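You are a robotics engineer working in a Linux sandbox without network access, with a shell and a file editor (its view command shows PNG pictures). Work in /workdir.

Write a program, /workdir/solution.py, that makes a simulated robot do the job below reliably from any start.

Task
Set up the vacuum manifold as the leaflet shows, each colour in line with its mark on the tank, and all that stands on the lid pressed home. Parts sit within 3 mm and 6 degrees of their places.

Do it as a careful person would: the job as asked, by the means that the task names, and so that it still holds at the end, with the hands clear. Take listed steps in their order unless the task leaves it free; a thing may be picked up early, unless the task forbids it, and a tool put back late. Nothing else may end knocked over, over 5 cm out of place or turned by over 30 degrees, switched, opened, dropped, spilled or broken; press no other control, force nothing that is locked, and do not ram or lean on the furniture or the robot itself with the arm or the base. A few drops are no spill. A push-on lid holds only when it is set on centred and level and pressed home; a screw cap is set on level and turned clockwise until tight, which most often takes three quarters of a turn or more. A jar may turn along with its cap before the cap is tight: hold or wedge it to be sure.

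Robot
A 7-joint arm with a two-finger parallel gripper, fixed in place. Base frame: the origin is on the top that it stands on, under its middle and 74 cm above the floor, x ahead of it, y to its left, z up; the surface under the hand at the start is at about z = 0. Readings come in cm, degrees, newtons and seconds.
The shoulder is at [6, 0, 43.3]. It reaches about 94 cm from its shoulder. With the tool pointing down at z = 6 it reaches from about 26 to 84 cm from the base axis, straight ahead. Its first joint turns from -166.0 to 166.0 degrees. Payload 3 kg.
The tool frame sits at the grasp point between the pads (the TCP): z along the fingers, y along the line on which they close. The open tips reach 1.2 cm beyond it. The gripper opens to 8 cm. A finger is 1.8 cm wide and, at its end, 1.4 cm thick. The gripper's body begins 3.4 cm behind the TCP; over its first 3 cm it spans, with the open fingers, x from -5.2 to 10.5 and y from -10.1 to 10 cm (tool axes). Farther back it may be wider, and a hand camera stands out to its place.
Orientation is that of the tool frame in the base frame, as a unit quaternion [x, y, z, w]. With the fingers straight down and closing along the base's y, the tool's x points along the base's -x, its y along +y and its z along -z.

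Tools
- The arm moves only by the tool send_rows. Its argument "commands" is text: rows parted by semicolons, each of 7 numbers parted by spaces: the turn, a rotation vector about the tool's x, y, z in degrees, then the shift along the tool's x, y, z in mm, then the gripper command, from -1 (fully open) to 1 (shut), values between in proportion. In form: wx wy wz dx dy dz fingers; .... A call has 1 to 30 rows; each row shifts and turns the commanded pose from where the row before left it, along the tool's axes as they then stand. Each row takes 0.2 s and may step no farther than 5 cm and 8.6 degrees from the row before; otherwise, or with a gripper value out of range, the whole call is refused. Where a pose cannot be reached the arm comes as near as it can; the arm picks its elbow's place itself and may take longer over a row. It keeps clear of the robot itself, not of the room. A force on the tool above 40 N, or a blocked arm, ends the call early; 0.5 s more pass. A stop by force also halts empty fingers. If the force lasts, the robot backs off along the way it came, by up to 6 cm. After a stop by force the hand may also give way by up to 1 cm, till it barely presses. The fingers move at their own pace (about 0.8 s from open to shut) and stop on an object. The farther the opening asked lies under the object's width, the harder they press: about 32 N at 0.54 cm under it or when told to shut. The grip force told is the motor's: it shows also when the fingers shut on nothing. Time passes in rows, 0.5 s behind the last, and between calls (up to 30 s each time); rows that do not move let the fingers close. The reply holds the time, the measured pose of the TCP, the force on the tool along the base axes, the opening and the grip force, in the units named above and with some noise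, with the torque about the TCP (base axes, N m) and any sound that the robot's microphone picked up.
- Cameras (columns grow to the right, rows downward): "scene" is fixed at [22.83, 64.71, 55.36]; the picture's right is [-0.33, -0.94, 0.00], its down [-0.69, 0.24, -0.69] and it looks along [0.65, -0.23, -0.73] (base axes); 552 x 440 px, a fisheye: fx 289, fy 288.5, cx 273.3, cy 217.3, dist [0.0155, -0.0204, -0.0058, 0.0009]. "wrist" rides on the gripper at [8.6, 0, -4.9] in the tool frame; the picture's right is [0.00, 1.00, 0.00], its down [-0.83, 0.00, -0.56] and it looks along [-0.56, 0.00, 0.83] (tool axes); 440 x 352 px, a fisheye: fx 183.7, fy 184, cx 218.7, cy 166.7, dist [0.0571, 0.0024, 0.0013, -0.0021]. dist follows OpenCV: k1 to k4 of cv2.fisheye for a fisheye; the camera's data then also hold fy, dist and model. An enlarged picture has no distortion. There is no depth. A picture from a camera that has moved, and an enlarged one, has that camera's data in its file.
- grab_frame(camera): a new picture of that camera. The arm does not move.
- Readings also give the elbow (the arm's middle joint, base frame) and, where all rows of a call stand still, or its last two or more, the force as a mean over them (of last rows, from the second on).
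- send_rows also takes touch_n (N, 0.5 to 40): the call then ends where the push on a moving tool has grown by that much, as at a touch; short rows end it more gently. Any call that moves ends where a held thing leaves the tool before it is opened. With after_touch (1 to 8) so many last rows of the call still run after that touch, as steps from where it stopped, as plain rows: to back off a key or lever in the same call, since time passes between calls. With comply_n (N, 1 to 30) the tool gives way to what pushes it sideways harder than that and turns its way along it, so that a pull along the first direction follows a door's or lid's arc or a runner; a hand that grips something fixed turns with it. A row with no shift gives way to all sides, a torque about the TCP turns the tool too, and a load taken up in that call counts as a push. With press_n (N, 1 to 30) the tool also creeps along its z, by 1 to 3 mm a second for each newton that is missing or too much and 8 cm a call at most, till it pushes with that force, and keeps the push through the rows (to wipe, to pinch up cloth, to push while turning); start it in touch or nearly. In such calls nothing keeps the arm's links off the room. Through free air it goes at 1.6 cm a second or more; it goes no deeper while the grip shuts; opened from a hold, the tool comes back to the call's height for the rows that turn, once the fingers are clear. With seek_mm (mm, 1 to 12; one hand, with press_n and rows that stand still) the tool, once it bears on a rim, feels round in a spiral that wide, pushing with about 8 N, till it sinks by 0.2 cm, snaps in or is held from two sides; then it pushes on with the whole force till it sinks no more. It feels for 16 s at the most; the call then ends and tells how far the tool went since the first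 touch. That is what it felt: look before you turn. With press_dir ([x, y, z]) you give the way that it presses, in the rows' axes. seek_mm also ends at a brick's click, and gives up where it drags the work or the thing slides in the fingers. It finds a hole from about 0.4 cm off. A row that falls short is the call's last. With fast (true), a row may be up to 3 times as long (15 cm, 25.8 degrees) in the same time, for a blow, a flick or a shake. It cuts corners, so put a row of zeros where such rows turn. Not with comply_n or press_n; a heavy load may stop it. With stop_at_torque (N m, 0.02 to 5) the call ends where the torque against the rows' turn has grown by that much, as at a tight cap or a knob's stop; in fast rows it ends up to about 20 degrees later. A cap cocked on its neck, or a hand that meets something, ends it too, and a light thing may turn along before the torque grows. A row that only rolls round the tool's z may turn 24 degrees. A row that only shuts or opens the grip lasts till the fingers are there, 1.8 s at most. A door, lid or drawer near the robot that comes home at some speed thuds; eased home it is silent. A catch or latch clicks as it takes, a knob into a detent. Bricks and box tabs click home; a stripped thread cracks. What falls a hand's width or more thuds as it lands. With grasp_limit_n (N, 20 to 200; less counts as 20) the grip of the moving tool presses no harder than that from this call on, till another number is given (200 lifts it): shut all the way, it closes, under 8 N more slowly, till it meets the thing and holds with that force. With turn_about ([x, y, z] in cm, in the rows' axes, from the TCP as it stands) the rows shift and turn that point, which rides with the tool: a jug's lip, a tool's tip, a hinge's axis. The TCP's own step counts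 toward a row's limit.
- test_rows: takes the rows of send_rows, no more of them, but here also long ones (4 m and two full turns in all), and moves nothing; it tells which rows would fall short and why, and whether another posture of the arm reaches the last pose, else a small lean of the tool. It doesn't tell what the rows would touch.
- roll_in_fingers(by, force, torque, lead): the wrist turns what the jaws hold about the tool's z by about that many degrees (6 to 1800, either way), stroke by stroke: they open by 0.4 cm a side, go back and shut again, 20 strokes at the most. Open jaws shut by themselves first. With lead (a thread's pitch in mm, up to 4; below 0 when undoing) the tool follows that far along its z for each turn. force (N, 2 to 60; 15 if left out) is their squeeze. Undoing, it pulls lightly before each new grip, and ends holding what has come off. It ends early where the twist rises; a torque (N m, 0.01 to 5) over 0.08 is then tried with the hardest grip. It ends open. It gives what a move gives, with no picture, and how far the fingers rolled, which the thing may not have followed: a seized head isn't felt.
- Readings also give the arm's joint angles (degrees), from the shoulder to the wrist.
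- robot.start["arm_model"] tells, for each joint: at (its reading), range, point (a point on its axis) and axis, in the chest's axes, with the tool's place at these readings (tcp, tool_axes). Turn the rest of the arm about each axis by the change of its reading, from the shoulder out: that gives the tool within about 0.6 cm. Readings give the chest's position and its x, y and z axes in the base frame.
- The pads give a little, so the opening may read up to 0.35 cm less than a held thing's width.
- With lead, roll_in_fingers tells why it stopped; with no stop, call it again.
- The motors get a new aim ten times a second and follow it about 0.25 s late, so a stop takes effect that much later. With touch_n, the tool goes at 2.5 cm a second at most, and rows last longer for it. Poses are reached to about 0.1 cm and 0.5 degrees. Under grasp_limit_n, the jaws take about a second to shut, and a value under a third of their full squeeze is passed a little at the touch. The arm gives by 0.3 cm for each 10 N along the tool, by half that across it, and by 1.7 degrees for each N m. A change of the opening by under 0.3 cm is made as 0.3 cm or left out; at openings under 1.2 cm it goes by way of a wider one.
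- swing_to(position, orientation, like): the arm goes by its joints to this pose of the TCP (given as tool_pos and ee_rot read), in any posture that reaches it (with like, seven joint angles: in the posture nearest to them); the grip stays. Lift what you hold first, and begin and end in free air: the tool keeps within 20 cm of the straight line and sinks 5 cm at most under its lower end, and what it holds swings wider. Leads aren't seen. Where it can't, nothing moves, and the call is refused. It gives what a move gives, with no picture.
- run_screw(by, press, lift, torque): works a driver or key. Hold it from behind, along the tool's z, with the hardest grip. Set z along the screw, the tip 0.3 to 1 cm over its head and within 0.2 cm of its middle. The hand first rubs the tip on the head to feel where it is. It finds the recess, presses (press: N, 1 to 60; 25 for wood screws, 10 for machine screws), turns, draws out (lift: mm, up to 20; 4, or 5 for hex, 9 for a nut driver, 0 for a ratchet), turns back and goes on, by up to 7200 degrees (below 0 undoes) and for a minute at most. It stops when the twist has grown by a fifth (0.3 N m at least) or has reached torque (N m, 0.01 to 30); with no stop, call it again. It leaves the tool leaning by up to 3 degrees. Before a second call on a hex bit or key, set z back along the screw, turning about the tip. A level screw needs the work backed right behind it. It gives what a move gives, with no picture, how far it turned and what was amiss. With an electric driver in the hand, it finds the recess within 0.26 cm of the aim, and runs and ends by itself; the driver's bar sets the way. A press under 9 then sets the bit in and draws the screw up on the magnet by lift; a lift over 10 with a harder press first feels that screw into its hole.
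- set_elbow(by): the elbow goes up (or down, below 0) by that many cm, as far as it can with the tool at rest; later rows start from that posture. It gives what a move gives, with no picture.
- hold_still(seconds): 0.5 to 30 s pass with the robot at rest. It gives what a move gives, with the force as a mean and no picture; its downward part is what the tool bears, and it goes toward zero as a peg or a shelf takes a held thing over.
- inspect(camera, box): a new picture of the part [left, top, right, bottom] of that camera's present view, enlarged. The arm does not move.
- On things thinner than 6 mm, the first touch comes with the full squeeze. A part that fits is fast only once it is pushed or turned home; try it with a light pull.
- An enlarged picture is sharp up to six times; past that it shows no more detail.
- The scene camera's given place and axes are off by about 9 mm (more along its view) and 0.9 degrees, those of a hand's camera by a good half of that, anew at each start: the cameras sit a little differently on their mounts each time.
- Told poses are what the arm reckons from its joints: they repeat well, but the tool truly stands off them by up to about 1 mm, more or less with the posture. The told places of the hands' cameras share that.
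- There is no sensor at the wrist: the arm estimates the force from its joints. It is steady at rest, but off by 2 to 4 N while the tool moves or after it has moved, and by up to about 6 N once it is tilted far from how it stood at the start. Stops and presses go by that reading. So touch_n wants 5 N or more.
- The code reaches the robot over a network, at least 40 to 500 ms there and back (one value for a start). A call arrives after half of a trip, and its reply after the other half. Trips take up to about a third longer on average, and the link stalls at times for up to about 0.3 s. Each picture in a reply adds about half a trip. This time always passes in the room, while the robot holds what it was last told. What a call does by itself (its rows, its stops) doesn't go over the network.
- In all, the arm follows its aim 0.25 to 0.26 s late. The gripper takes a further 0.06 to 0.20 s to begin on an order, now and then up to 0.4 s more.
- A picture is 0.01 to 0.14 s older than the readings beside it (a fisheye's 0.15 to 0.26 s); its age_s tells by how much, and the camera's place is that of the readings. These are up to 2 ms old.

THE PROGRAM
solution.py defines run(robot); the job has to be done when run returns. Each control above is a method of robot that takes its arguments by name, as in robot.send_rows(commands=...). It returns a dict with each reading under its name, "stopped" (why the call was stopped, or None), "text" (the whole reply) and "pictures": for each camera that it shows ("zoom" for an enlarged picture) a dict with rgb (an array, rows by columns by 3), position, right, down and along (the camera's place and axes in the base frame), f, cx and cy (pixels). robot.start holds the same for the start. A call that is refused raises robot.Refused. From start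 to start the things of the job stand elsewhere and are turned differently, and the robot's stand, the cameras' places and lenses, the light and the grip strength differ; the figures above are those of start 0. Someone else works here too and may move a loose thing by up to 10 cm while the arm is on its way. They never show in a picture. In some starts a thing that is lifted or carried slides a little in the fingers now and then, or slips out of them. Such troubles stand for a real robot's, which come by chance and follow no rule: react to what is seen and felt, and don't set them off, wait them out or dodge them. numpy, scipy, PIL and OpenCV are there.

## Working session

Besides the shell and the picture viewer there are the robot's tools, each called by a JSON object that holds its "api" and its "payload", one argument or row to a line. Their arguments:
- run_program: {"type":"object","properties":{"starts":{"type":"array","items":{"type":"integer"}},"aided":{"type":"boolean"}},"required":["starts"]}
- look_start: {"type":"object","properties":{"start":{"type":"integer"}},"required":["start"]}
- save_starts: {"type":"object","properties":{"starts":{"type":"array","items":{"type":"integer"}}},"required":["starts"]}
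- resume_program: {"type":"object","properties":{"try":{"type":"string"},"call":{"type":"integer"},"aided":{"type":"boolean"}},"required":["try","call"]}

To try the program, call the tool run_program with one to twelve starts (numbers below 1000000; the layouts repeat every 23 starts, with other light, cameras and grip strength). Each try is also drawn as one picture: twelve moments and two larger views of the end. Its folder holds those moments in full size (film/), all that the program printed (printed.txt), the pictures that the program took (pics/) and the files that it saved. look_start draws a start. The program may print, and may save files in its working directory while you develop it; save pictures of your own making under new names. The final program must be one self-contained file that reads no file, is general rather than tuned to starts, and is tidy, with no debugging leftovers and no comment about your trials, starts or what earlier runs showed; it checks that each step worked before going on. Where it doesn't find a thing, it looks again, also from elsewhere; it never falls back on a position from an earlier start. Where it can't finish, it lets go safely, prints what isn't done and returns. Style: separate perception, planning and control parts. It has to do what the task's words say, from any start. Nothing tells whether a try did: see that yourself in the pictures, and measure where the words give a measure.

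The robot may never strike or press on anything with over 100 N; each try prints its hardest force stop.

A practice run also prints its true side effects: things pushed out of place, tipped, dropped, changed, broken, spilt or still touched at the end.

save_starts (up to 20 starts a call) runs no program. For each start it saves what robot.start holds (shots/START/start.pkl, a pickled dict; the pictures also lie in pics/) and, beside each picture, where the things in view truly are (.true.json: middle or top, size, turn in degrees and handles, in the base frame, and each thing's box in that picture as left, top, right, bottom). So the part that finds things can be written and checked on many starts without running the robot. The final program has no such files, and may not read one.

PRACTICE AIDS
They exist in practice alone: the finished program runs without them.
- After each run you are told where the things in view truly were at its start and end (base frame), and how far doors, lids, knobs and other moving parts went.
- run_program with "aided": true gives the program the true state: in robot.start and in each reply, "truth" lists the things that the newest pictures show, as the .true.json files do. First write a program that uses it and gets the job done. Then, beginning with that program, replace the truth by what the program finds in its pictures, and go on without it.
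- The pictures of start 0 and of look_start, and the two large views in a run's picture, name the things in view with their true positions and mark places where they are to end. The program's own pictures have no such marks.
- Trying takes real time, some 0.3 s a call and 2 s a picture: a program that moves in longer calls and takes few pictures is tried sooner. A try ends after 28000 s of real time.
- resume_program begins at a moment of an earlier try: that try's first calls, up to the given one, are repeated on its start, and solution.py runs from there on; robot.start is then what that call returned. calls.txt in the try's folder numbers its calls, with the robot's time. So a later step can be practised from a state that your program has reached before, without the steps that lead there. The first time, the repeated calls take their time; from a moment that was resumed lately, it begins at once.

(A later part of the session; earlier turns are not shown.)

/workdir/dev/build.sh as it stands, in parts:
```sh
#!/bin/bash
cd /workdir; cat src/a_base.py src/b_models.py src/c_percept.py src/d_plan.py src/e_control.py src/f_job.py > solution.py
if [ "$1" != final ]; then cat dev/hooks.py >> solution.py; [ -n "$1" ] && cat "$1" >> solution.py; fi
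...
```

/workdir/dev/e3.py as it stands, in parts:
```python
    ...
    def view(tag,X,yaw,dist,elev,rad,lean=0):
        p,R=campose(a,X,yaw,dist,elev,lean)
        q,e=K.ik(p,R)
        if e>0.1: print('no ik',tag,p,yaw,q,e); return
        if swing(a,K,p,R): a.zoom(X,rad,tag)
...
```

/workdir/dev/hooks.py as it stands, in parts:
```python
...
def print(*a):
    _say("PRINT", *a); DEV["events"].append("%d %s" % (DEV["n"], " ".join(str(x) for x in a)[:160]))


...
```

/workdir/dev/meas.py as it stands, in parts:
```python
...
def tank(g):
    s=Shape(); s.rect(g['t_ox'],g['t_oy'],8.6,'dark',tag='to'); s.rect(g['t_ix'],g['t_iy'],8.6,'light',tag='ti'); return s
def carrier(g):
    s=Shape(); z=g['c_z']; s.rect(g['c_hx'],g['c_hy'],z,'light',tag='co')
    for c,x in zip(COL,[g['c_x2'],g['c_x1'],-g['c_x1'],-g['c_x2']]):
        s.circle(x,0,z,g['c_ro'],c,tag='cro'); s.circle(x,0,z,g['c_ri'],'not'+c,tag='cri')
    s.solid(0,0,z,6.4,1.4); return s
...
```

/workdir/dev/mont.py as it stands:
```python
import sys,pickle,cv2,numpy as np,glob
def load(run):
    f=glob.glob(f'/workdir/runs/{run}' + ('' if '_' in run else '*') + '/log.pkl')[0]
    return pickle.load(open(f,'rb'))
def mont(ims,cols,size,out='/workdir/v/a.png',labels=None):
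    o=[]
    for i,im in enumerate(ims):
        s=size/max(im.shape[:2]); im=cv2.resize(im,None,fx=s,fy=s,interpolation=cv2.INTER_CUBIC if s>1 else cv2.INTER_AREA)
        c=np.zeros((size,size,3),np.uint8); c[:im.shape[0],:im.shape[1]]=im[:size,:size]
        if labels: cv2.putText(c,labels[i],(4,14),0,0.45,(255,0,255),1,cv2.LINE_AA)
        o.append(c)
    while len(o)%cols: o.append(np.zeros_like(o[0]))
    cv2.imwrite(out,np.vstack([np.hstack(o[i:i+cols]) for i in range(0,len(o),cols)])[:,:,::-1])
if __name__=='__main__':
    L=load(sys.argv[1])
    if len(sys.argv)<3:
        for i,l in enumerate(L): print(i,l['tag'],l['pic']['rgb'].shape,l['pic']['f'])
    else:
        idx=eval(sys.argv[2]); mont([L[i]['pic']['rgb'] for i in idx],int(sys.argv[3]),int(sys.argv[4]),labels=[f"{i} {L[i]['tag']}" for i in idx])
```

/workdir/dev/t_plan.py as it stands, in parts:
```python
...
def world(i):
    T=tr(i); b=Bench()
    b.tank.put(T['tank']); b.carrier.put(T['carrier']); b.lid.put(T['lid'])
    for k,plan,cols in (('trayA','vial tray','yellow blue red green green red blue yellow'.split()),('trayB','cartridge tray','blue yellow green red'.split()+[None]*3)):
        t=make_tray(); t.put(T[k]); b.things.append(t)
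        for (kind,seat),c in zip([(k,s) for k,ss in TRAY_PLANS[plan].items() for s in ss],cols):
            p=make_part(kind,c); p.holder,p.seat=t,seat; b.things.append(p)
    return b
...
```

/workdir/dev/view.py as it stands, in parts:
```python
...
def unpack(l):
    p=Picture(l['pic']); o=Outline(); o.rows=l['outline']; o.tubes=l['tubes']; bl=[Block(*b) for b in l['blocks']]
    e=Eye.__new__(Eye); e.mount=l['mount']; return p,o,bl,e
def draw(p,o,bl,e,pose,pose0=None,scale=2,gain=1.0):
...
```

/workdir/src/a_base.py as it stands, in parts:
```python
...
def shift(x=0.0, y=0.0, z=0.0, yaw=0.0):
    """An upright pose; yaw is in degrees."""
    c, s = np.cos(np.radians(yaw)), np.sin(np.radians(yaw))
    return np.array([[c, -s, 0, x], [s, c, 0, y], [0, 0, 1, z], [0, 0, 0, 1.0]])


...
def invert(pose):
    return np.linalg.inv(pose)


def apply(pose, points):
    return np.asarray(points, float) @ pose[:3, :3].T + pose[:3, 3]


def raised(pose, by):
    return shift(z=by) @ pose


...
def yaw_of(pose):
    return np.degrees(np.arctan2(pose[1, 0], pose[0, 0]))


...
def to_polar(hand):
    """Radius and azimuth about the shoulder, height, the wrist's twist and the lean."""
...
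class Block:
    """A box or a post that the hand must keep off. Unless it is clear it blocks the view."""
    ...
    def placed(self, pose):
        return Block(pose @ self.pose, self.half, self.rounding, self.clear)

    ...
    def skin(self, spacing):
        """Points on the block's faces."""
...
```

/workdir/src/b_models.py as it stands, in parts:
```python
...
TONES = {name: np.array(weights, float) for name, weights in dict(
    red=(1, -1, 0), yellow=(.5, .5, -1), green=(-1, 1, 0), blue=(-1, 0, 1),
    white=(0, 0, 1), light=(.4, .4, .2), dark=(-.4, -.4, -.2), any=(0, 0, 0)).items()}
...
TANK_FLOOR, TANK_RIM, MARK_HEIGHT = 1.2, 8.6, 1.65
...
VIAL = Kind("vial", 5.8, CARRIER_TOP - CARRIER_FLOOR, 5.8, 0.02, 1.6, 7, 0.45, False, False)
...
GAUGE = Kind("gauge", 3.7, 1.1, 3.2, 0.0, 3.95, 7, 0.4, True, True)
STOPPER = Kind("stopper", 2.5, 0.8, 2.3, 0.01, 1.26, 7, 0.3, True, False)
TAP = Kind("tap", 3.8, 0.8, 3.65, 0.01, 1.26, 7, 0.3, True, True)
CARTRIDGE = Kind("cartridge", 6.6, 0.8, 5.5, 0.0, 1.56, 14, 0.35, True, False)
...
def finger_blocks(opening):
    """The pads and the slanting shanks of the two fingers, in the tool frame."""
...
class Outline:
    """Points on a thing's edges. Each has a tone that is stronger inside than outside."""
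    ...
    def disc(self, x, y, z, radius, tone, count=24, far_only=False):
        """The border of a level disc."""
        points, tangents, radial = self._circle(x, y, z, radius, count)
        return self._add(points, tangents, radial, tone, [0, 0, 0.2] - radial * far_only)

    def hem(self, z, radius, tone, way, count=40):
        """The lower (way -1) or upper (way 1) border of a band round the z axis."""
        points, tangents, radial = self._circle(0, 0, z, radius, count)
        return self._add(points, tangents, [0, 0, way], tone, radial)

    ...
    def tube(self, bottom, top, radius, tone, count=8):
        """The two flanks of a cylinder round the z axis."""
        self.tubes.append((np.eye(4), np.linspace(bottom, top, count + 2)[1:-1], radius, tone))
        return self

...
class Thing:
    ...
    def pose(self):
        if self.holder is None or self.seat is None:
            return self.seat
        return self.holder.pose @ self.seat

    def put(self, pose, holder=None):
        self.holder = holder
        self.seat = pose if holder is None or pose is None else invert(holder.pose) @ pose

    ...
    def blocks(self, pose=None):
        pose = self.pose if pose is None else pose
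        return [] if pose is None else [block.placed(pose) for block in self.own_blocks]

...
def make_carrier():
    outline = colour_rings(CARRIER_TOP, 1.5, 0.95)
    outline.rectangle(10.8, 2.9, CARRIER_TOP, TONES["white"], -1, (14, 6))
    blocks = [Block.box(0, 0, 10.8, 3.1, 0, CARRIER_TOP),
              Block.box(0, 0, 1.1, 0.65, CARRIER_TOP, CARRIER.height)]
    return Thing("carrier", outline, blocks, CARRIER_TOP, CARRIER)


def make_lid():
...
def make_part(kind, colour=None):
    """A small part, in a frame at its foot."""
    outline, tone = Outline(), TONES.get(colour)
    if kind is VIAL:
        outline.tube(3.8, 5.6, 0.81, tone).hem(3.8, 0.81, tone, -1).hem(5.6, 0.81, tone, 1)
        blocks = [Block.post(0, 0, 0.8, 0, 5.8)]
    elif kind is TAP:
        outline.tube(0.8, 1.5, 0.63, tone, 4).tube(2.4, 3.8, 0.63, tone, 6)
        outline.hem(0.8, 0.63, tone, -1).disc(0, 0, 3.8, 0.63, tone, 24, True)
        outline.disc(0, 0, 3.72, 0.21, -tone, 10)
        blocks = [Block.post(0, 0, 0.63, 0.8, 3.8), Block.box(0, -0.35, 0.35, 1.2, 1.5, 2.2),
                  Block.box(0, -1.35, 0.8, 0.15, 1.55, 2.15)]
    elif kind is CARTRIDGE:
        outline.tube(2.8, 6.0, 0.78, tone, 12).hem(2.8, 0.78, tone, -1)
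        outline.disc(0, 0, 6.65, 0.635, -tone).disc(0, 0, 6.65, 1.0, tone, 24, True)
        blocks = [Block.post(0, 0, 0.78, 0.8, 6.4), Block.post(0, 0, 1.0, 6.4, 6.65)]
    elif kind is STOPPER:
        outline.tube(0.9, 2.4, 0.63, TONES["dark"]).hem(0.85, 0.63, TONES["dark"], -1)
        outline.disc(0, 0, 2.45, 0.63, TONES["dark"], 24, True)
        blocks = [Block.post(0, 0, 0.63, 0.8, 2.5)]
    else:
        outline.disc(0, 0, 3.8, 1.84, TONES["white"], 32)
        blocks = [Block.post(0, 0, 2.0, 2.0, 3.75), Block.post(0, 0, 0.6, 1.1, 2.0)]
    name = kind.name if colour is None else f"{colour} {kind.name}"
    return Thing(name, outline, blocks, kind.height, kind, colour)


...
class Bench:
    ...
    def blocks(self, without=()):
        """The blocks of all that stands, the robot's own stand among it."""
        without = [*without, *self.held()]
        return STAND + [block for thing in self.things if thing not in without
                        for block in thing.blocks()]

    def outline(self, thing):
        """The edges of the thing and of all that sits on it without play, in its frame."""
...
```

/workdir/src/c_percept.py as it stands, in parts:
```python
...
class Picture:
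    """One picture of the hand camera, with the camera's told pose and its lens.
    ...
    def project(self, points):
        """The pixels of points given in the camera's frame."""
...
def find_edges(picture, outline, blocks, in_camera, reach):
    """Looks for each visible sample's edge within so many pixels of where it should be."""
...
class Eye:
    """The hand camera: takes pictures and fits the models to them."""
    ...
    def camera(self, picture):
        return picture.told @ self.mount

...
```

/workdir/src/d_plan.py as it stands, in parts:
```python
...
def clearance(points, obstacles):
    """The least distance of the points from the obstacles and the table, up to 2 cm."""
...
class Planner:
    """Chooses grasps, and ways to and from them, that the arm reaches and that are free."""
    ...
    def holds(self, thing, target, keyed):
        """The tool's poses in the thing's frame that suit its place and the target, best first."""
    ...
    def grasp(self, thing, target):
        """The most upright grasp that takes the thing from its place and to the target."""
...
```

View /workdir/v/a.png

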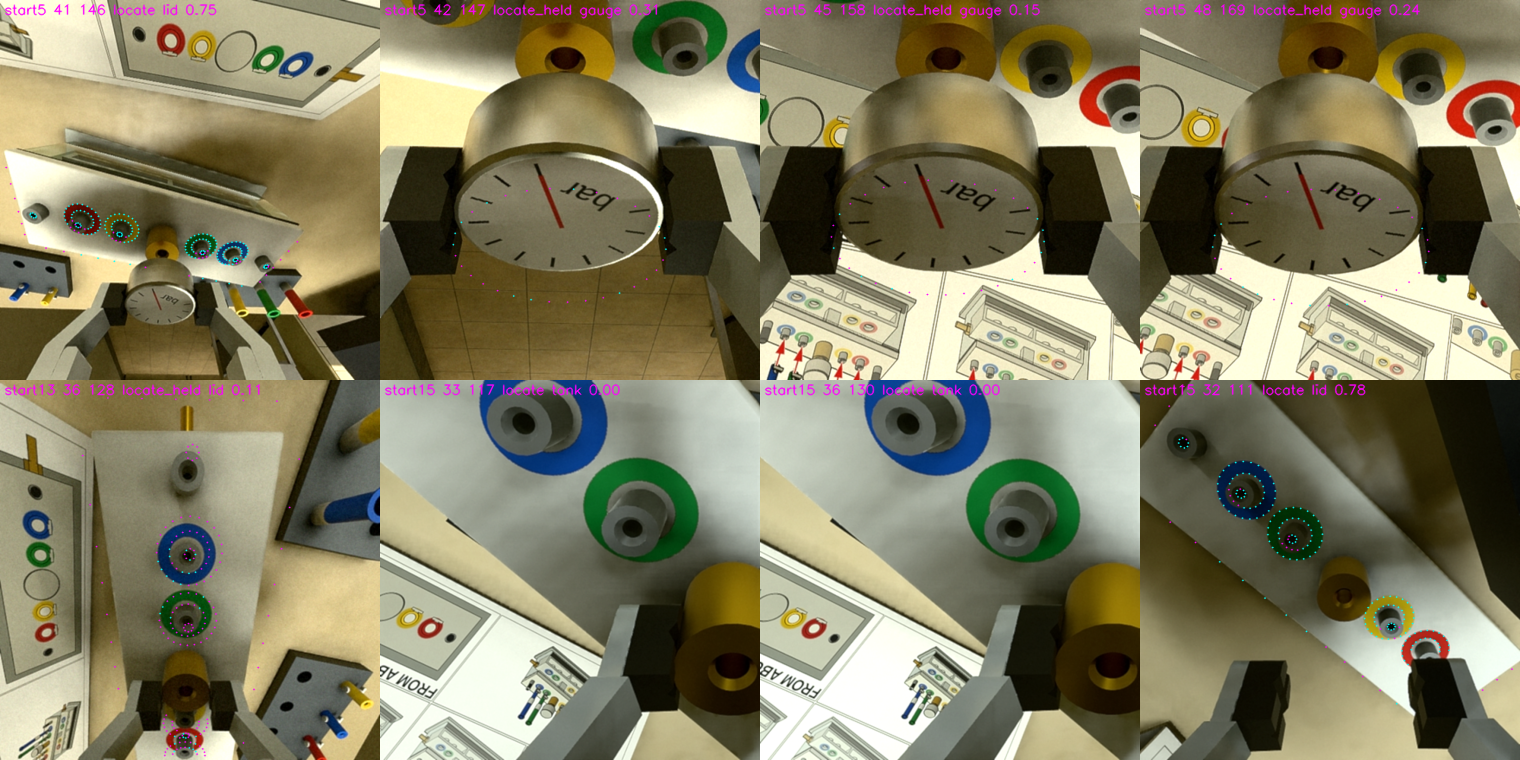

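```bash
cd /workdir; export OMP_NUM_THREADS=1 OPENBLAS_NUM_THREADS=1; python3 - <<'E'
import sys; sys.argv=sys.argv[:1]
exec(open('/workdir/dev/view.py').read().split("if __name__")[0])
ims=[];lab=[]
for kind in ('vial','tap','stopper','cartridge'):
  for k,run in enumerate(('015_start8','015_start14','015_start17','015_start19','015_start21')):
    L=[l for l in load(run) if 'locate_held' in l['tag'] and kind in l['tag']]
    l=L[k%len(L)]
    ims.append(draw(*unpack(l),l['pose0'],l['pose0'],gain=1.2)); lab.append('%s %s %.2f'%(run[9:],l['name'],l['sup']))
mont(ims,5,300,labels=lab)
E
```

```text
(no output)
```

View /workdir/v/a.png

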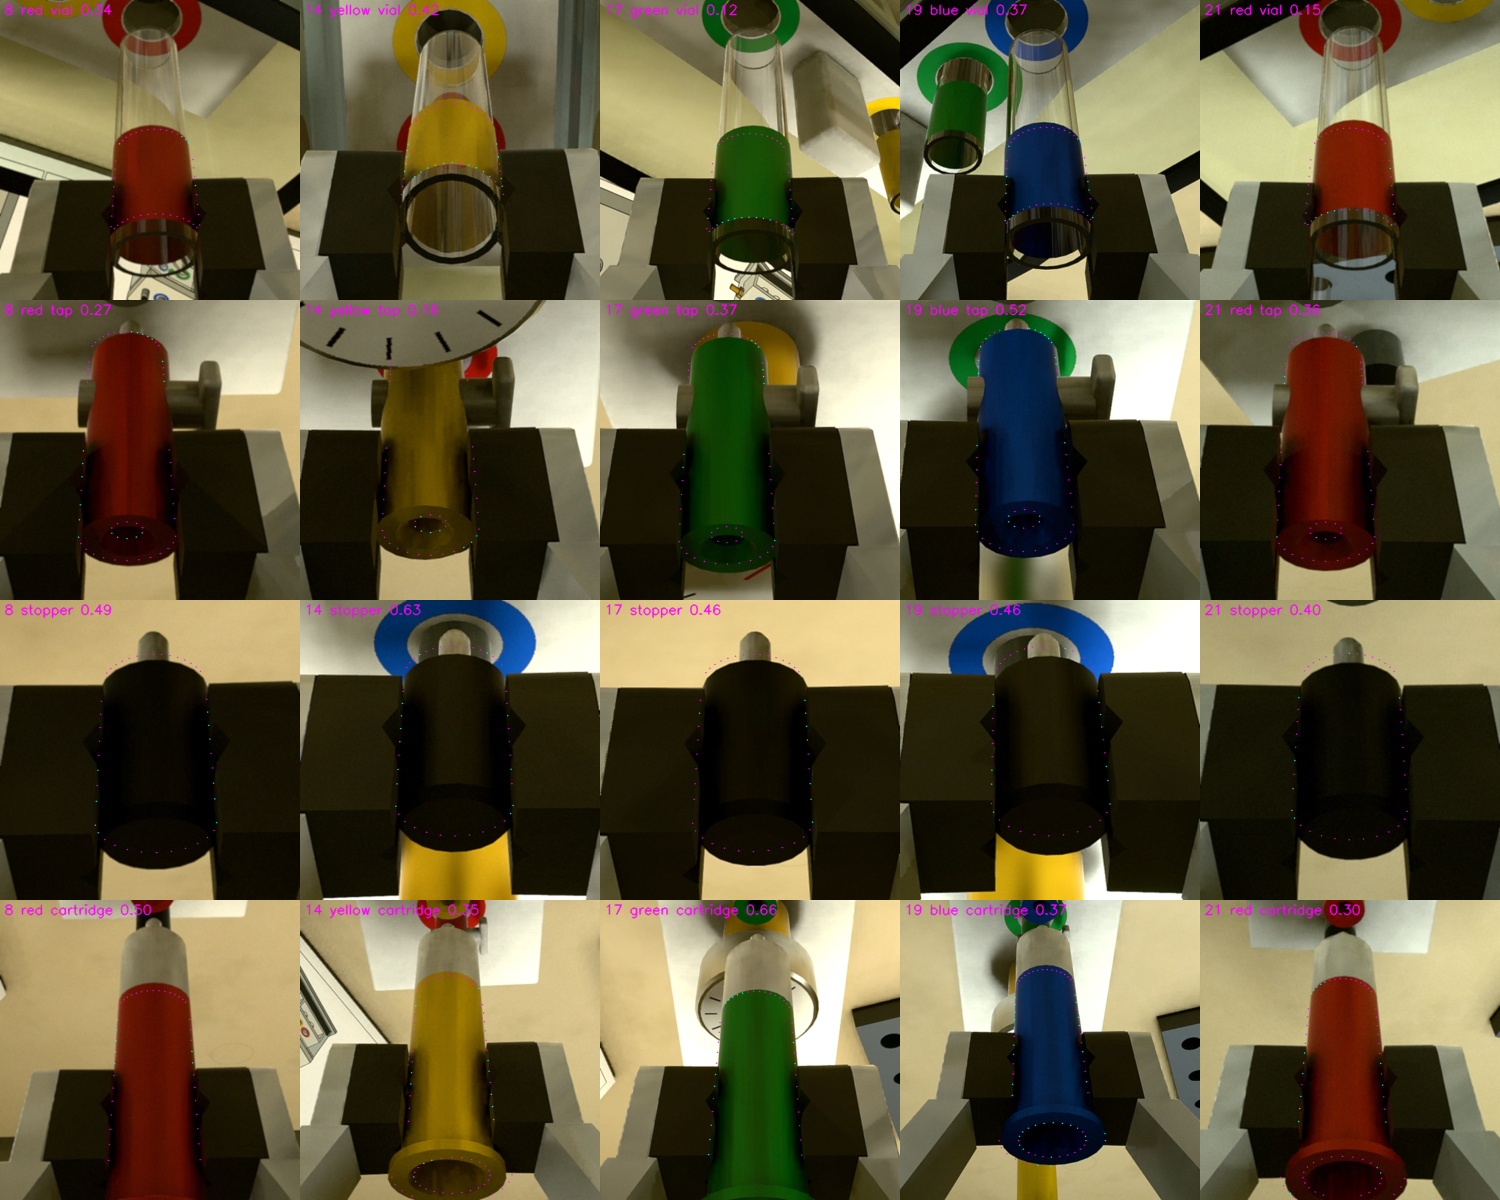

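```bash
cd /workdir; export OMP_NUM_THREADS=1 OPENBLAS_NUM_THREADS=1; cat dev/t_plan.py; python3 - <<'E'
import json,glob,numpy as np
for s in range(23):
    T={}
    for f in glob.glob(f'shots/{s}/pics/*.true.json')+glob.glob(f'shots/{s}/*.true.json'):
        j=json.load(open(f)); j=j['things'] if isinstance(j,dict) else j
        for t in j: T[t['name']]=t
    if s==0: print(T.get('leaflet'), list(T))
    if 'leaflet' in T and 'manifold tank' in T:
        a,b=T['manifold tank'],T['leaflet']; y=np.radians(a['yaw']); R=np.array([[np.cos(y),np.sin(y)],[-np.sin(y),np.cos(y)]])
        print(s,np.round(R@(np.array(b['centre'])-a['centre'])[:2]+[1.05,0],1),round((b['yaw']-a['yaw']+180)%360-180),end=' | ')
E
```

```text
import sys,pickle,time,json; sys.path.insert(0,'/workdir/dev')
exec(''.join(open(f'/workdir/src/{n}.py').read() for n in ('a_base','b_models','c_percept','d_plan')))
np.set_printoptions(precision=0,suppress=True,linewidth=200)
def tr(i):
    t={}
    for c in ('scene','wrist'):
        for x in json.load(open(f'/workdir/shots/{i}/pics/000_{c}.true.json'))['things']: t[x['name']]=x
    f=lambda n,d: shift(*t[n]['centre'][:2],0,t[n]['yaw'])@shift(*d)
    return dict(tank=f('manifold tank',[-1.05,0]),carrier=f('vial carrier',[0,0]),lid=f('manifold lid',[0,0]),trayA=f('red vial',[-2.5,-2.75]),trayB=f('red cartridge',[-7.5,-2.75]))
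def world(i):
    T=tr(i); b=Bench()
    b.tank.put(T['tank']); b.carrier.put(T['carrier']); b.lid.put(T['lid'])
    for k,plan,cols in (('trayA','vial tray','yellow blue red green green red blue yellow'.split()),('trayB','cartridge tray','blue yellow green red'.split()+[None]*3)):
        t=make_tray(); t.put(T[k]); b.things.append(t)
        for (kind,seat),c in zip([(k,s) for k,ss in TRAY_PLANS[plan].items() for s in ss],cols):
            p=make_part(kind,c); p.holder,p.seat=t,seat; b.things.append(p)
    return b
def steps(b):
    yield b.carrier,b.tank,shift(z=TANK_FLOOR)
    for c,x in STATIONS.items(): yield b.parts(VIAL,c)[0],b.carrier,shift(x,0,CARRIER_FLOOR)
    yield b.lid,b.tank,shift(z=TANK_RIM-LID_SPIGOT)
    yield b.parts(GAUGE)[0],b.lid,shift(z=SOCKET_TOP-GAUGE.entry)
    for s,x in zip(b.parts(STOPPER),END_PORTS): yield s,b.lid,shift(x,0,PORT_TOP-.8)
    for c,x in STATIONS.items(): yield b.parts(TAP,c)[0],b.lid,shift(x,0,PORT_TOP-.8)
    for c,x in STATIONS.items(): yield b.parts(CARTRIDGE,c)[0],b.parts(TAP,c)[0],shift(0,0,3.0)
if __name__=='__main__':
  for i in eval(sys.argv[1]):
    d=pickle.load(open(f'/workdir/shots/{i}/start.pkl','rb')); b=world(i); P=Planner(b); out='%2d'%i; t0=time.time(); last=from_polar(50,0,27)
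    for th,h,seat in steps(b):
        try:
            g=P.grasp(th,h.pose@seat); pol=to_polar(th.pose@g.hand); c,tg=P.placing(th,g.hand,h.pose@seat)
            side=[np.linalg.norm((w-th.pose@g.hand)[:2,3]) for w in (g.way_in[0],g.way_out[-1])]
            top=at_height(tg@g.hand,HIGHWAY)
            bad=sum(not reachable(p) for p in sum(route(last,g.way_in[0])+route(g.way_out[-1],top),[])); last=top
            cl=clearance(apply(th.pose@g.hand,hand_skin(th.kind.width+1.2)),b.blocks([th])); cl2=clearance(apply(tg@g.hand,hand_skin(th.kind.width+.55)),b.blocks([th]))
            if pol[4] or abs(pol[3])>90 or max(side)>.1 or bad or min(cl,cl2)<.2 or len(sys.argv)>2:
                if abs(pol[4])>.1 or abs(pol[3])>90 or max(side)>.1 or bad or min(cl,cl2)<.2 or len(sys.argv)>2:
                    out+='\n    %-16s r%.0f tw%.0f>%.0f lean%.0f side %.0f/%.0f cl %.2f/%.2f %s'%(th.name,pol[0],pol[3],to_polar(top)[3],pol[4],*side,cl,cl2,'BAD%d'%bad if bad else '')
        except Stuck as e: out+='\n    STUCK '+th.name; tg=h.pose@seat
        th.put(tg,h)
    print(out,' %.0fs'%(time.time()-t0),flush=True)
None ['manifold tank', 'vial carrier', 'manifold lid', 'red vial', 'yellow vial', 'green vial', 'blue vial', 'red tap', 'red cartridge', 'yellow tap', 'yellow cartridge', 'green tap', 'green cartridge', 'blue tap', 'blue cartridge', 'black stopper']
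```

View /workdir/runs/015_start22/film.png

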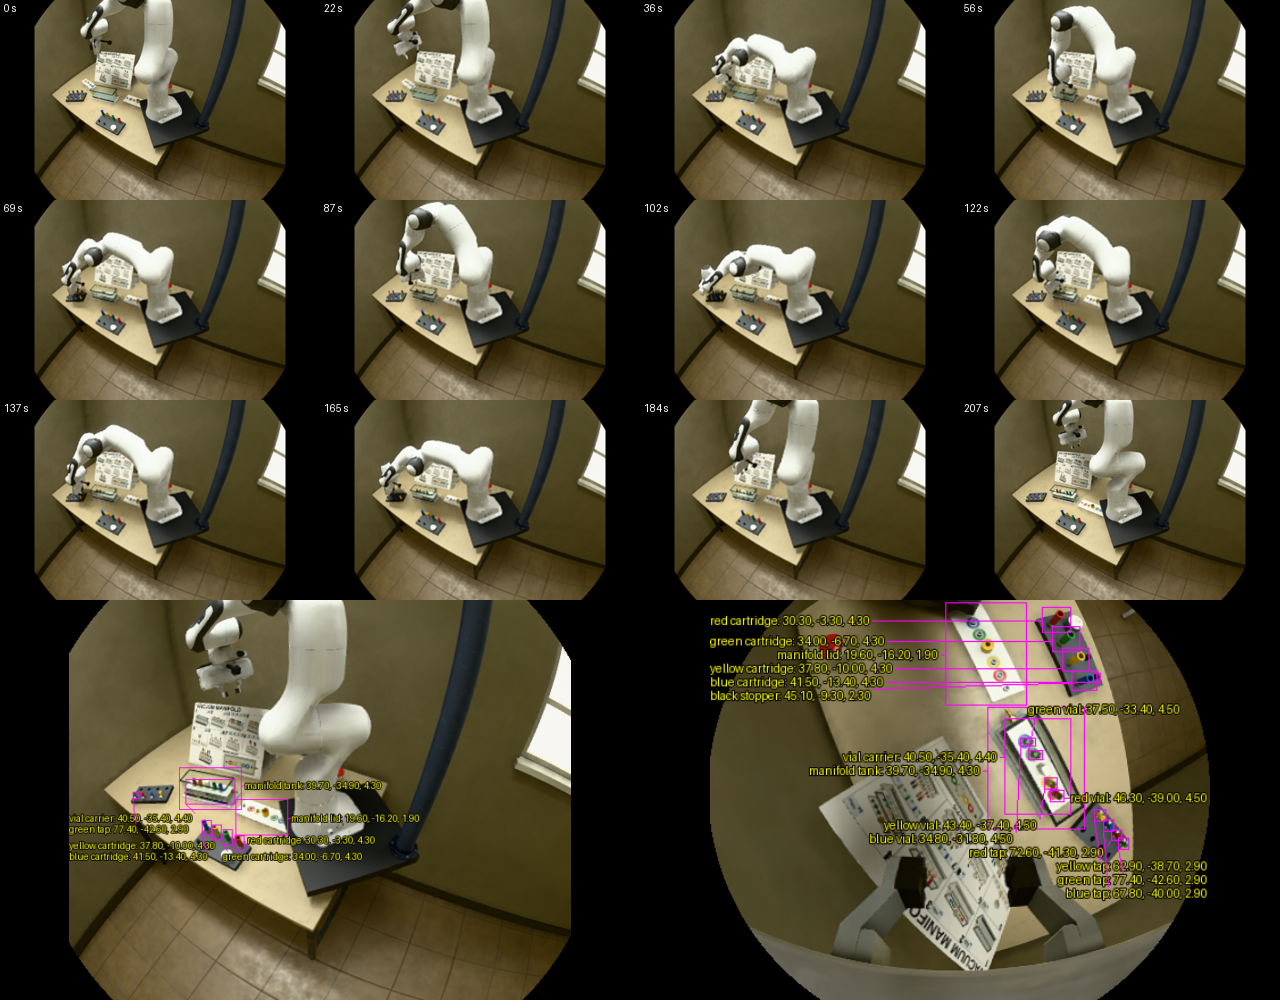

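```bash
cd /workdir; export OMP_NUM_THREADS=1 OPENBLAS_NUM_THREADS=1; python3 - <<'E'
import pickle,glob,numpy as np
names={}
for d in sorted(glob.glob('runs/015*')+glob.glob('runs/010*')):
    T={}
    for l in pickle.load(open(d+'/log.pkl','rb')):
        j=l.get('truth')
        if not j: continue
        j=j['things'] if isinstance(j,dict) else j
        for t in j: T.setdefault(t['name'],t); names[t['name']]=t
    if 'leaflet' in T:
        a,b=T['manifold tank'],T['leaflet']; y=np.radians(a['yaw']); R=np.array([[np.cos(y),np.sin(y)],[-np.sin(y),np.cos(y)]])
        print(d[9:],np.round(R@(np.array(b['centre'])-a['centre'])[:2]+[1.05,0],1),round((b['yaw']-a['yaw']+180)%360-180),end=' | ')
print(); print(list(names)); print(names['leaflet'])
E
cat > dev/t_moved.py <<'E'
import sys; A=sys.argv[1:]; sys.argv=sys.argv[:1]
exec(open('/workdir/dev/t_plan.py').read().split("if __name__")[0])
rng=np.random.default_rng(1); tot=bad=0
for i in eval(A[1]):
  for k in range(int(A[2])):
    b=world(i); P=Planner(b); th=getattr(b,A[0])
    if A[0]=='lid': b.carrier.put(b.tank.pose@shift(z=TANK_FLOOR),b.tank)
    p0=th.pose
    for _ in range(50):
        a,r=rng.uniform(0,6.28),rng.uniform(5,10); p=shift(r*np.cos(a),r*np.sin(a))@p0
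        if clearance(np.concatenate([x.skin(1.) for x in th.blocks(raised(p,2.01))])-[0,0,2.01]+[0,0,.5],b.blocks([th]))>0.49: break
    th.put(p); tot+=1; t0=time.time()
    try: g=P.grasp(th,b.tank.pose@shift(z=8.0 if A[0]=='lid' else 1.2))
    except Stuck: bad+=1; print(i,'stuck',p[:2,3],'%.0f'%yaw_of(p),'r %.1f'%to_polar(p)[0],'holds',len(P.holds(th,b.tank.pose@shift(z=8.0 if A[0]=='lid' else 1.2),True)),'%.0fs'%(time.time()-t0),flush=True)
print(bad,tot)
E
python3 dev/t_moved.py lid "range(23)" 3 > /tmp/a.txt & python3 dev/t_moved.py carrier "range(23)" 3 > /tmp/b.txt; wait; cat /tmp/a.txt /tmp/b.txt
```

```text
['manifold tank', 'vial carrier', 'manifold lid', 'red vial', 'yellow vial', 'green vial', 'blue vial', 'red tap', 'red cartridge', 'yellow tap', 'yellow cartridge', 'green tap', 'green cartridge', 'blue tap', 'blue cartridge', 'black stopper', 'vacuum gauge']
2 stuck [ 21. -12.] 175 r 19.8 holds 89 20s
19 stuck [ 19. -17.] 135 r 21.0 holds 103 21s
22 stuck [ 19. -15.] 138 r 19.3 holds 73 25s
3 69
0 stuck [ 89. -18.] -178 r 84.6 holds 1 0s
1 stuck [ 61. -69.] 132 r 88.3 holds 0 0s
1 stuck [ 58. -70.] 132 r 87.6 holds 0 0s
4 stuck [76. 53.] -135 r 87.7 holds 0 0s
4 stuck [73. 55.] -135 r 86.6 holds 0 0s
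6 stuck [ 89. -23.] 165 r 85.9 holds 0 0s
6 stuck [ 89. -26.] 165 r 87.0 holds 0 0s
7 stuck [ 86. -32.] -144 r 86.4 holds 0 0s
8 stuck [ 51. -75.] 117 r 87.8 holds 0 0s
12 stuck [ 43. -78.] 160 r 86.3 holds 0 0s
12 stuck [ 47. -72.] 160 r 82.7 holds 0 0s
14 stuck [ 53. -71.] 132 r 85.1 holds 0 0s
15 stuck [25. 85.] -65 r 86.7 holds 0 0s
15 stuck [20. 87.] -65 r 87.7 holds 0 0s
16 stuck [ 66. -61.] 137 r 85.9 holds 0 0s
17 stuck [ 88. -18.] 159 r 83.9 holds 0 0s
17 stuck [ 87. -19.] 159 r 83.2 holds 0 0s
18 stuck [ 63. -65.] 133 r 86.7 holds 0 0s
18 stuck [ 70. -57.] 133 r 85.7 holds 0 0s
19 stuck [ 71. -57.] 132 r 86.7 holds 0 0s
19 stuck [ 69. -58.] 132 r 86.0 holds 0 0s
20 stuck [ 68. -58.] 156 r 84.7 holds 0 0s
21 stuck [72. 56.] -142 r 86.6 holds 0 0s
22 stuck [ 66. -60.] 127 r 84.8 holds 0 0s
24 69Traceback (most recent call last):
  File "<stdin>", line 13, in <module>
KeyError: 'leaflet'
```

```bash
cd /workdir; export OMP_NUM_THREADS=1 OPENBLAS_NUM_THREADS=1; cat > dev/t_slide.py <<'E'
import sys,time; A=sys.argv[1:]; sys.argv=sys.argv[:1]
exec(open('/workdir/dev/view.py').read().split("if __name__")[0])
def ortho(P):
    P=P.copy(); P[:3,:3]=Rotation.from_matrix(P[:3,:3]).as_matrix(); return P
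K=dict(vial=VIAL,tap=TAP,stopper=STOPPER,cartridge=CARTRIDGE,gauge=GAUGE)
R={}
dz=np.arange(-1.5,2.01,0.05)
for d in sorted(glob.glob('/workdir/runs/015*')+glob.glob('/workdir/runs/014*')+glob.glob('/workdir/runs/010*')):
    for l in pickle.load(open(d+'/log.pkl','rb')):
        if 'locate_held' not in l['tag']: continue
        n=l['name'].split(); kn=n[-1]
        th=make_lid() if kn=='lid' else make_carrier() if kn=='carrier' else make_part(K[kn],n[0] if len(n)>1 else None)
        p=Picture(l['pic']); e=Eye.__new__(Eye); e.mount=l['mount']; P=ortho(l['pose0']); cam=e.camera(p)
        fingers=[b.placed(l['hand']) for b in finger_blocks(th.kind.width-0.1)]
        reach=max(1.5,round(float(A[0])*p.data['f']/np.linalg.norm((cam-l['hand'])[:3,3])))
        sc=[]
        for z in dz:
            Q=raised(P,-z); ed=find_edges(p,th.outline,[b.placed(invert(Q)) for b in fingers],invert(cam)@Q,reach)
            s=ed.strength/(ed.strength+3)
            if A[1]=='w':
                u=p.project(apply(invert(cam)@Q,ed.points)); m=((u-ed.pixels)*ed.normals).sum(1)
                s=s*np.exp(-.5*(m/reach)**2)
            sc.append(s.sum()/(len(s)+8))
        sc=np.array(sc); i=sc.argmax(); R.setdefault(kn,[]).append((dz[i],sc[i],sc[np.abs(dz-dz[i])>.35].max(),d[14:]+':'+l['tag'].split()[0]))
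for k,v in R.items():
    a=np.array([x[:3] for x in v]); print(k,len(a),'dz',np.percentile(a[:,0],[5,50,95]),'score',np.percentile(a[:,1],[0,5,50]),'ratio',np.percentile(a[:,2]/a[:,1],[50,95,100]))
    print('    ',['%s %.2f (%.2f/%.2f)'%(x[3],*x[:3]) for x in v if abs(x[0]-np.median(a[:,0]))>.17])
E
python3 dev/t_slide.py 0.06 w > /tmp/a.txt & python3 dev/t_slide.py 0.04 n > /tmp/b.txt; wait; cat /tmp/a.txt; echo; cat /tmp/b.txt
```

```text
carrier 27 dz [-0.05  0.    0.3 ] score [0.15 0.22 0.4 ] ratio [0.35 0.62 0.64]
     ['010_start5:40 0.30 (0.36/0.19)', '010_start6:36 0.30 (0.26/0.10)', '014_start13:39 0.25 (0.40/0.14)', '015_start21:32 0.45 (0.38/0.17)', '015_start8:36 -0.20 (0.23/0.11)']
vial 108 dz [-0.1  0.1  0.2] score [0.22 0.24 0.31] ratio [0.71 0.94 0.99]
     ['010_start10:101 -0.10 (0.27/0.20)', '010_start2:96 -0.10 (0.32/0.23)', '010_start4:99 -0.10 (0.37/0.24)', '010_start5:79 -0.20 (0.28/0.20)', '010_start9:67 -0.35 (0.27/0.27)', '014_start5:78 -0.10 (0.35/0.26)', '014_start8:105 -0.10 (0.37/0.21)', '015_start13:110 -0.10 (0.42/0.26)', '015_start15:102 -0.10 (0.40/0.23)', '015_start16:115 -0.10 (0.35/0.21)', '015_start20:65 -0.10 (0.24/0.20)', '015_start21:102 -0.10 (0.37/0.22)', '015_start22:102 -0.10 (0.37/0.28)', '015_start5:78 -0.20 (0.30/0.21)', '015_start8:105 -0.10 (0.36/0.22)']
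lid 25 dz [-0.09  0.    0.51] score [0.23 0.27 0.4 ] ratio [0.55 0.68 0.71]
     ['010_start6:123 0.35 (0.30/0.16)', '014_start13:128 0.55 (0.44/0.30)', '015_start13:128 1.35 (0.37/0.20)']
gauge 29 dz [-0.15 -0.05  0.45] score [0.22 0.27 0.35] ratio [0.66 0.97 1.  ]
     ['015_start5:147 0.55 (0.43/0.18)', '015_start5:158 0.45 (0.31/0.27)', '015_start5:169 0.45 (0.27/0.23)', '015_start5:180 0.35 (0.29/0.24)', '015_start5:191 0.40 (0.31/0.26)', '015_start5:202 0.35 (0.28/0.25)', '015_start8:144 -0.65 (0.22/0.22)']
stopper 46 dz [-0.2  -0.15 -0.05] score [0.32 0.33 0.47] ratio [0.56 0.81 0.87]
     []
tap 81 dz [-1.05 -0.1   0.  ] score [0.2  0.27 0.4 ] ratio [0.64 0.95 1.  ]
     ['010_start0:219 -0.85 (0.31/0.27)', '010_start1:216 -1.10 (0.37/0.21)', '010_start10:226 -0.95 (0.34/0.25)', '010_start11:233 -1.00 (0.40/0.26)', '010_start12:224 -0.85 (0.29/0.26)', '010_start2:225 -1.20 (0.26/0.26)', '010_start3:225 -1.15 (0.29/0.27)', '010_start4:229 -0.90 (0.29/0.24)', '010_start6:238 -0.90 (0.31/0.25)', '010_start7:229 -0.80 (0.34/0.29)', '010_start9:227 -1.05 (0.32/0.28)', '014_start14:374 -0.90 (0.27/0.25)', '015_start14:261 -0.70 (0.22/0.22)', '015_start16:270 -0.75 (0.20/0.20)', '015_start17:239 -0.95 (0.37/0.24)', '015_start19:259 -0.70 (0.30/0.29)', '015_start20:245 -1.10 (0.30/0.29)', '015_start21:263 -1.00 (0.38/0.24)', '015_start8:244 -0.80 (0.27/0.26)']
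cartridge 72 dz [-0.05  0.1   0.2 ] score [0.25 0.29 0.38] ratio [0.6  0.77 0.85]
     ['010_start6:298 0.50 (0.35/0.20)']

carrier 27 dz [-0.1  0.   0.3] score [0.2  0.31 0.47] ratio [0.42 0.6  0.66]
     ['010_start5:40 0.30 (0.41/0.21)', '010_start6:36 0.30 (0.35/0.14)', '014_start13:39 0.30 (0.47/0.19)', '015_start21:32 0.35 (0.48/0.20)', '015_start8:36 -0.20 (0.31/0.16)']
vial 108 dz [-0.1  0.1  0.2] score [0.22 0.24 0.31] ratio [0.7  0.91 0.99]
     ['010_start3:104 -0.10 (0.29/0.22)', '010_start5:79 -0.30 (0.26/0.18)', '010_start9:67 -0.35 (0.26/0.25)', '015_start14:93 -0.10 (0.30/0.17)', '015_start15:102 -0.10 (0.42/0.25)', '015_start16:96 -0.10 (0.29/0.15)', '015_start20:65 -0.10 (0.26/0.22)', '015_start21:102 -0.10 (0.39/0.23)', '015_start22:102 -0.10 (0.39/0.30)', '015_start5:78 -0.25 (0.27/0.21)', '015_start8:70 -0.30 (0.24/0.24)']
lid 25 dz [-0.09  0.    0.51] score [0.31 0.36 0.54] ratio [0.65 0.84 0.88]
     ['010_start6:123 0.35 (0.39/0.21)', '014_start13:128 0.55 (0.55/0.40)', '015_start13:128 1.30 (0.45/0.27)']
gauge 29 dz [-0.1  -0.05  0.43] score [0.21 0.27 0.36] ratio [0.69 0.95 0.99]
     ['010_start12:135 -0.90 (0.29/0.28)', '015_start5:147 0.55 (0.48/0.18)', '015_start5:158 0.40 (0.33/0.29)', '015_start5:169 0.45 (0.27/0.25)', '015_start5:180 0.35 (0.31/0.25)', '015_start5:191 0.40 (0.34/0.26)', '015_start5:202 0.35 (0.30/0.26)']
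stopper 46 dz [-0.19 -0.12 -0.05] score [0.31 0.33 0.47] ratio [0.57 0.82 0.96]
     []
tap 81 dz [-1.1 -0.1  0. ] score [0.21 0.27 0.41] ratio [0.65 0.96 1.  ]
     ['010_start0:219 -0.85 (0.31/0.26)', '010_start1:216 -1.10 (0.35/0.22)', '010_start10:226 -1.00 (0.34/0.26)', '010_start11:233 -1.00 (0.38/0.26)', '010_start12:224 -0.85 (0.28/0.28)', '010_start2:225 -0.75 (0.28/0.27)', '010_start3:225 -1.05 (0.28/0.27)', '010_start4:229 -1.10 (0.28/0.20)', '010_start6:238 -0.90 (0.33/0.24)', '010_start7:229 -0.80 (0.33/0.28)', '010_start9:227 -1.10 (0.33/0.30)', '015_start16:270 -1.50 (0.21/0.18)', '015_start17:239 -1.00 (0.35/0.20)', '015_start19:259 -1.15 (0.30/0.30)', '015_start20:245 -1.15 (0.31/0.29)', '015_start21:263 -1.00 (0.38/0.24)', '015_start8:244 -1.10 (0.26/0.23)']
cartridge 72 dz [-0.05  0.1   0.2 ] score [0.21 0.31 0.39] ratio [0.59 0.79 0.95]
     ['010_start6:298 0.50 (0.35/0.20)']
```

```bash
cd /workdir; export OMP_NUM_THREADS=1 OPENBLAS_NUM_THREADS=1; python3 - <<'E'
import sys; sys.argv=sys.argv[:1]
exec(open('/workdir/dev/view.py').read().split("if __name__")[0])
ims=[];lab=[]
o=Outline().disc(0,0,3.7,2.0,TONES['any'],32,True).hem(2.1,2.0,TONES['any'],-1).disc(0,0,3.72,1.84,TONES['any'],32)
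for run in ('015_start8','015_start14','015_start17','015_start19','015_start21','015_start16'):
    l=[l for l in load(run) if 'locate_held gauge' in l['tag']][0]
    p,_,bl,e=unpack(l)
    ims.append(draw(p,o,[],e,l['pose0'],l['pose0'],gain=1.2)); lab.append('%s %s %.2f'%(run[9:],l['name'],l['sup']))
mont(ims,3,480,labels=lab)
E
```

```text
(no output)
```

View /workdir/v/a.png

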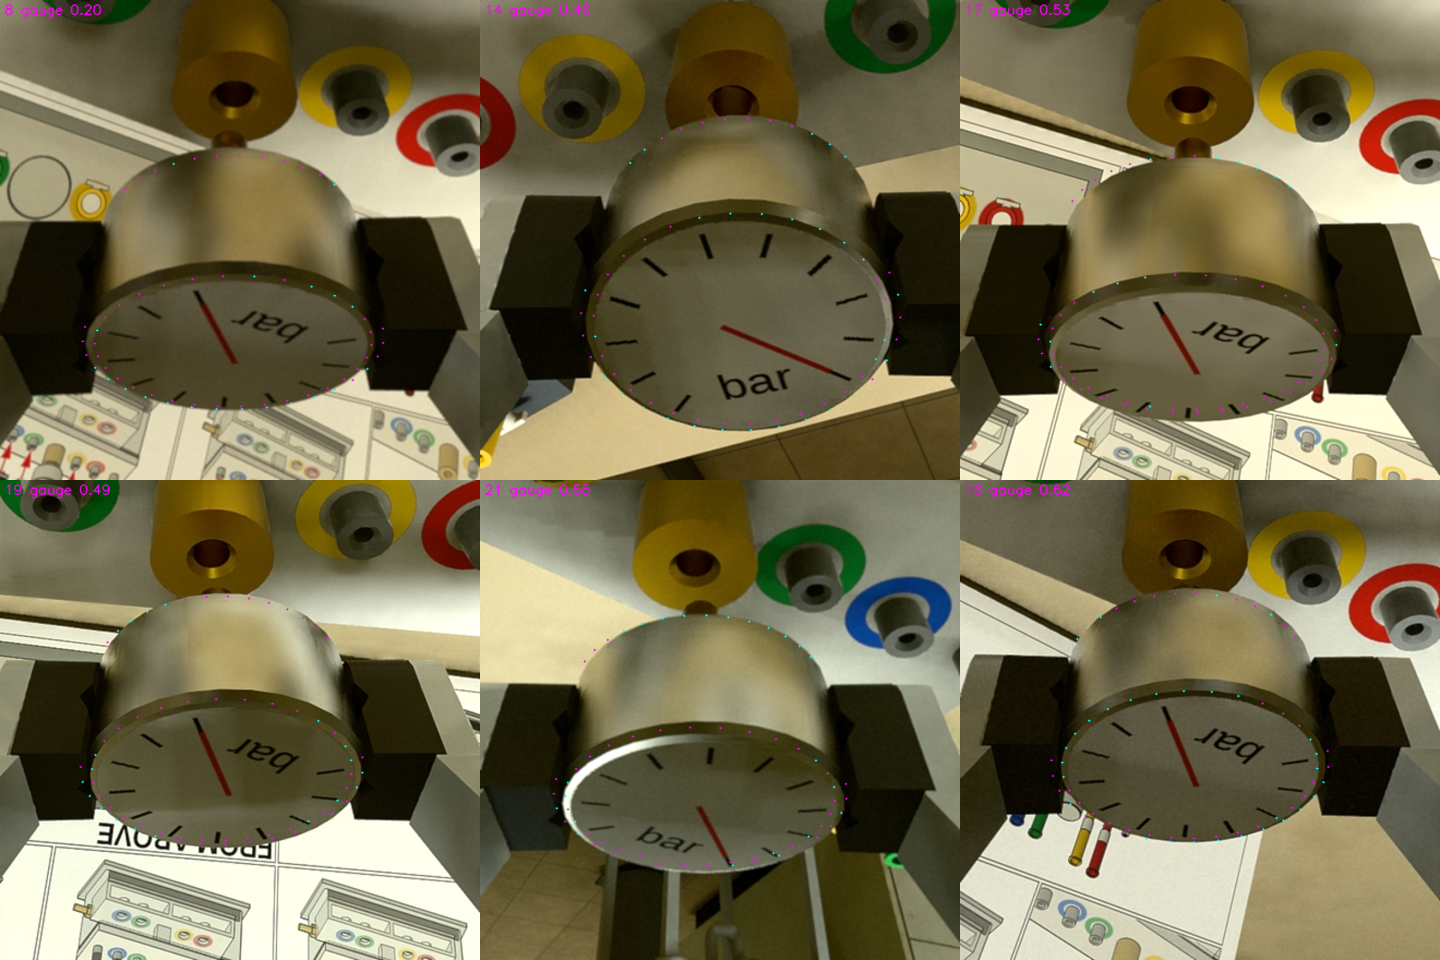

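```bash
cd /workdir; export OMP_NUM_THREADS=1 OPENBLAS_NUM_THREADS=1; python3 - <<'E'
f='src/b_models.py'; s=open(f).read()
s=s.replace('''        outline.disc(0, 0, 3.8, 1.84, TONES["white"], 32)
''','''        outline.disc(0, 0, 3.8, 1.84, TONES["white"], 32).hem(2.05, 1.97, TONES["any"], -1)
        outline.disc(0, 0, 3.8, 1.9, TONES["any"], 32, True)
''')
s=s.replace('outline.tube(3.8, 5.6, 0.81, tone).hem(3.8, 0.81, tone, -1).hem(5.6, 0.81, tone, 1)','outline.tube(3.8, 5.5, 0.81, tone).hem(3.68, 0.81, tone, -1).hem(5.55, 0.81, tone, 1)')
s=s.replace('''outline.tube(0.9, 2.4, 0.63, TONES["dark"]).hem(0.85, 0.63, TONES["dark"], -1)
        outline.disc(0, 0, 2.45,''','''outline.tube(1.0, 2.4, 0.63, TONES["dark"]).hem(0.95, 0.63, TONES["dark"], -1)
        outline.disc(0, 0, 2.55,''')
open(f,'w').write(s)
f='dev/t_slide.py'; s=open(f).read()
s=s.replace("fingers=[b.placed(l['hand']) for b in finger_blocks(th.kind.width-0.1)]","fingers=[Block(ortho(b[0]),*b[1:]) for b in l['blocks']]; fingers=[b for b in fingers if np.linalg.norm((b.pose-P)[:3,3])<14 and (np.linalg.norm(apply(invert(P),b.pose[:3,3])[:2])>.01 if th.kind.width>3 or kn in('lid','carrier') else np.abs(apply(invert(P),b.pose[:3,3])[0])>.01 or apply(invert(P),b.pose[:3,3])[2]<0)]; th.outline.tubes=[]\n        if kn in('lid','carrier'): continue")
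s=s.replace("(ed.strength+3)","(ed.strength+float(A[2]))").replace("np.arange(-1.5,2.01,0.05)","np.arange(-1.5,2.01,0.07)")
open(f,'w').write(s)
E
python3 dev/t_slide.py 0.06 n 10 > /tmp/a.txt & python3 dev/t_slide.py 0.04 n 30 > /tmp/b.txt; wait; cat /tmp/a.txt; echo; cat /tmp/b.txt
```

```text
vial 108 dz [-0.1  -0.1   0.04] score [0.15 0.18 0.25] ratio [0.33 0.53 0.88]
     []
gauge 29 dz [-0.1  -0.03  0.43] score [0.28 0.29 0.36] ratio [0.48 0.72 0.82]
     ['015_start5:147 0.60 (0.43/0.16)', '015_start5:158 0.46 (0.36/0.20)', '015_start5:169 0.39 (0.33/0.20)', '015_start5:180 0.39 (0.32/0.22)', '015_start5:191 0.39 (0.36/0.25)', '015_start5:202 0.39 (0.32/0.21)']
stopper 46 dz [-0.1  -0.03  0.04] score [0.27 0.32 0.41] ratio [0.31 0.64 0.73]
     []
tap 81 dz [-0.94 -0.1  -0.03] score [0.12 0.14 0.26] ratio [0.38 0.87 0.94]
     ['010_start1:216 -1.08 (0.19/0.11)', '010_start10:226 -1.01 (0.16/0.15)', '010_start11:233 -1.01 (0.19/0.14)', '010_start6:238 -0.87 (0.12/0.12)', '015_start16:270 -0.73 (0.12/0.11)', '015_start17:239 -0.94 (0.17/0.14)', '015_start21:263 -0.94 (0.16/0.14)']
cartridge 72 dz [-0.03  0.04  0.18] score [0.16 0.18 0.23] ratio [0.27 0.49 0.59]
     ['010_start6:298 0.53 (0.19/0.06)', '010_start7:312 0.25 (0.21/0.06)', '015_start20:346 0.25 (0.20/0.06)']

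vial 108 dz [-0.17 -0.03  0.04] score [0.06 0.06 0.09] ratio [0.3  0.54 0.77]
     ['010_start5:79 -0.24 (0.08/0.04)', '015_start5:78 -0.24 (0.10/0.04)']
gauge 29 dz [-0.1  -0.03  0.43] score [0.1  0.11 0.16] ratio [0.43 0.68 0.96]
     ['010_start0:132 -1.50 (0.13/0.13)', '015_start5:147 0.53 (0.21/0.07)', '015_start5:158 0.46 (0.18/0.09)', '015_start5:169 0.39 (0.13/0.08)', '015_start5:180 0.39 (0.15/0.09)', '015_start5:191 0.39 (0.18/0.09)', '015_start5:202 0.39 (0.16/0.08)']
stopper 46 dz [-0.1  -0.03  0.04] score [0.12 0.13 0.21] ratio [0.24 0.58 0.8 ]
     []
tap 81 dz [-1.01 -0.1  -0.03] score [0.04 0.05 0.11] ratio [0.33 0.87 0.96]
     ['010_start1:216 -1.15 (0.06/0.05)', '010_start10:226 -0.94 (0.06/0.05)', '010_start11:233 -1.01 (0.06/0.05)', '010_start6:238 -0.94 (0.05/0.04)', '014_start5:508 -0.31 (0.07/0.05)', '015_start16:270 -1.43 (0.04/0.03)', '015_start17:239 -1.01 (0.06/0.05)', '015_start21:263 -1.01 (0.05/0.05)']
cartridge 72 dz [-0.03  0.11  0.18] score [0.06 0.07 0.1 ] ratio [0.22 0.45 0.79]
     ['010_start2:335 -0.10 (0.07/0.04)', '010_start6:298 0.53 (0.07/0.02)']
```

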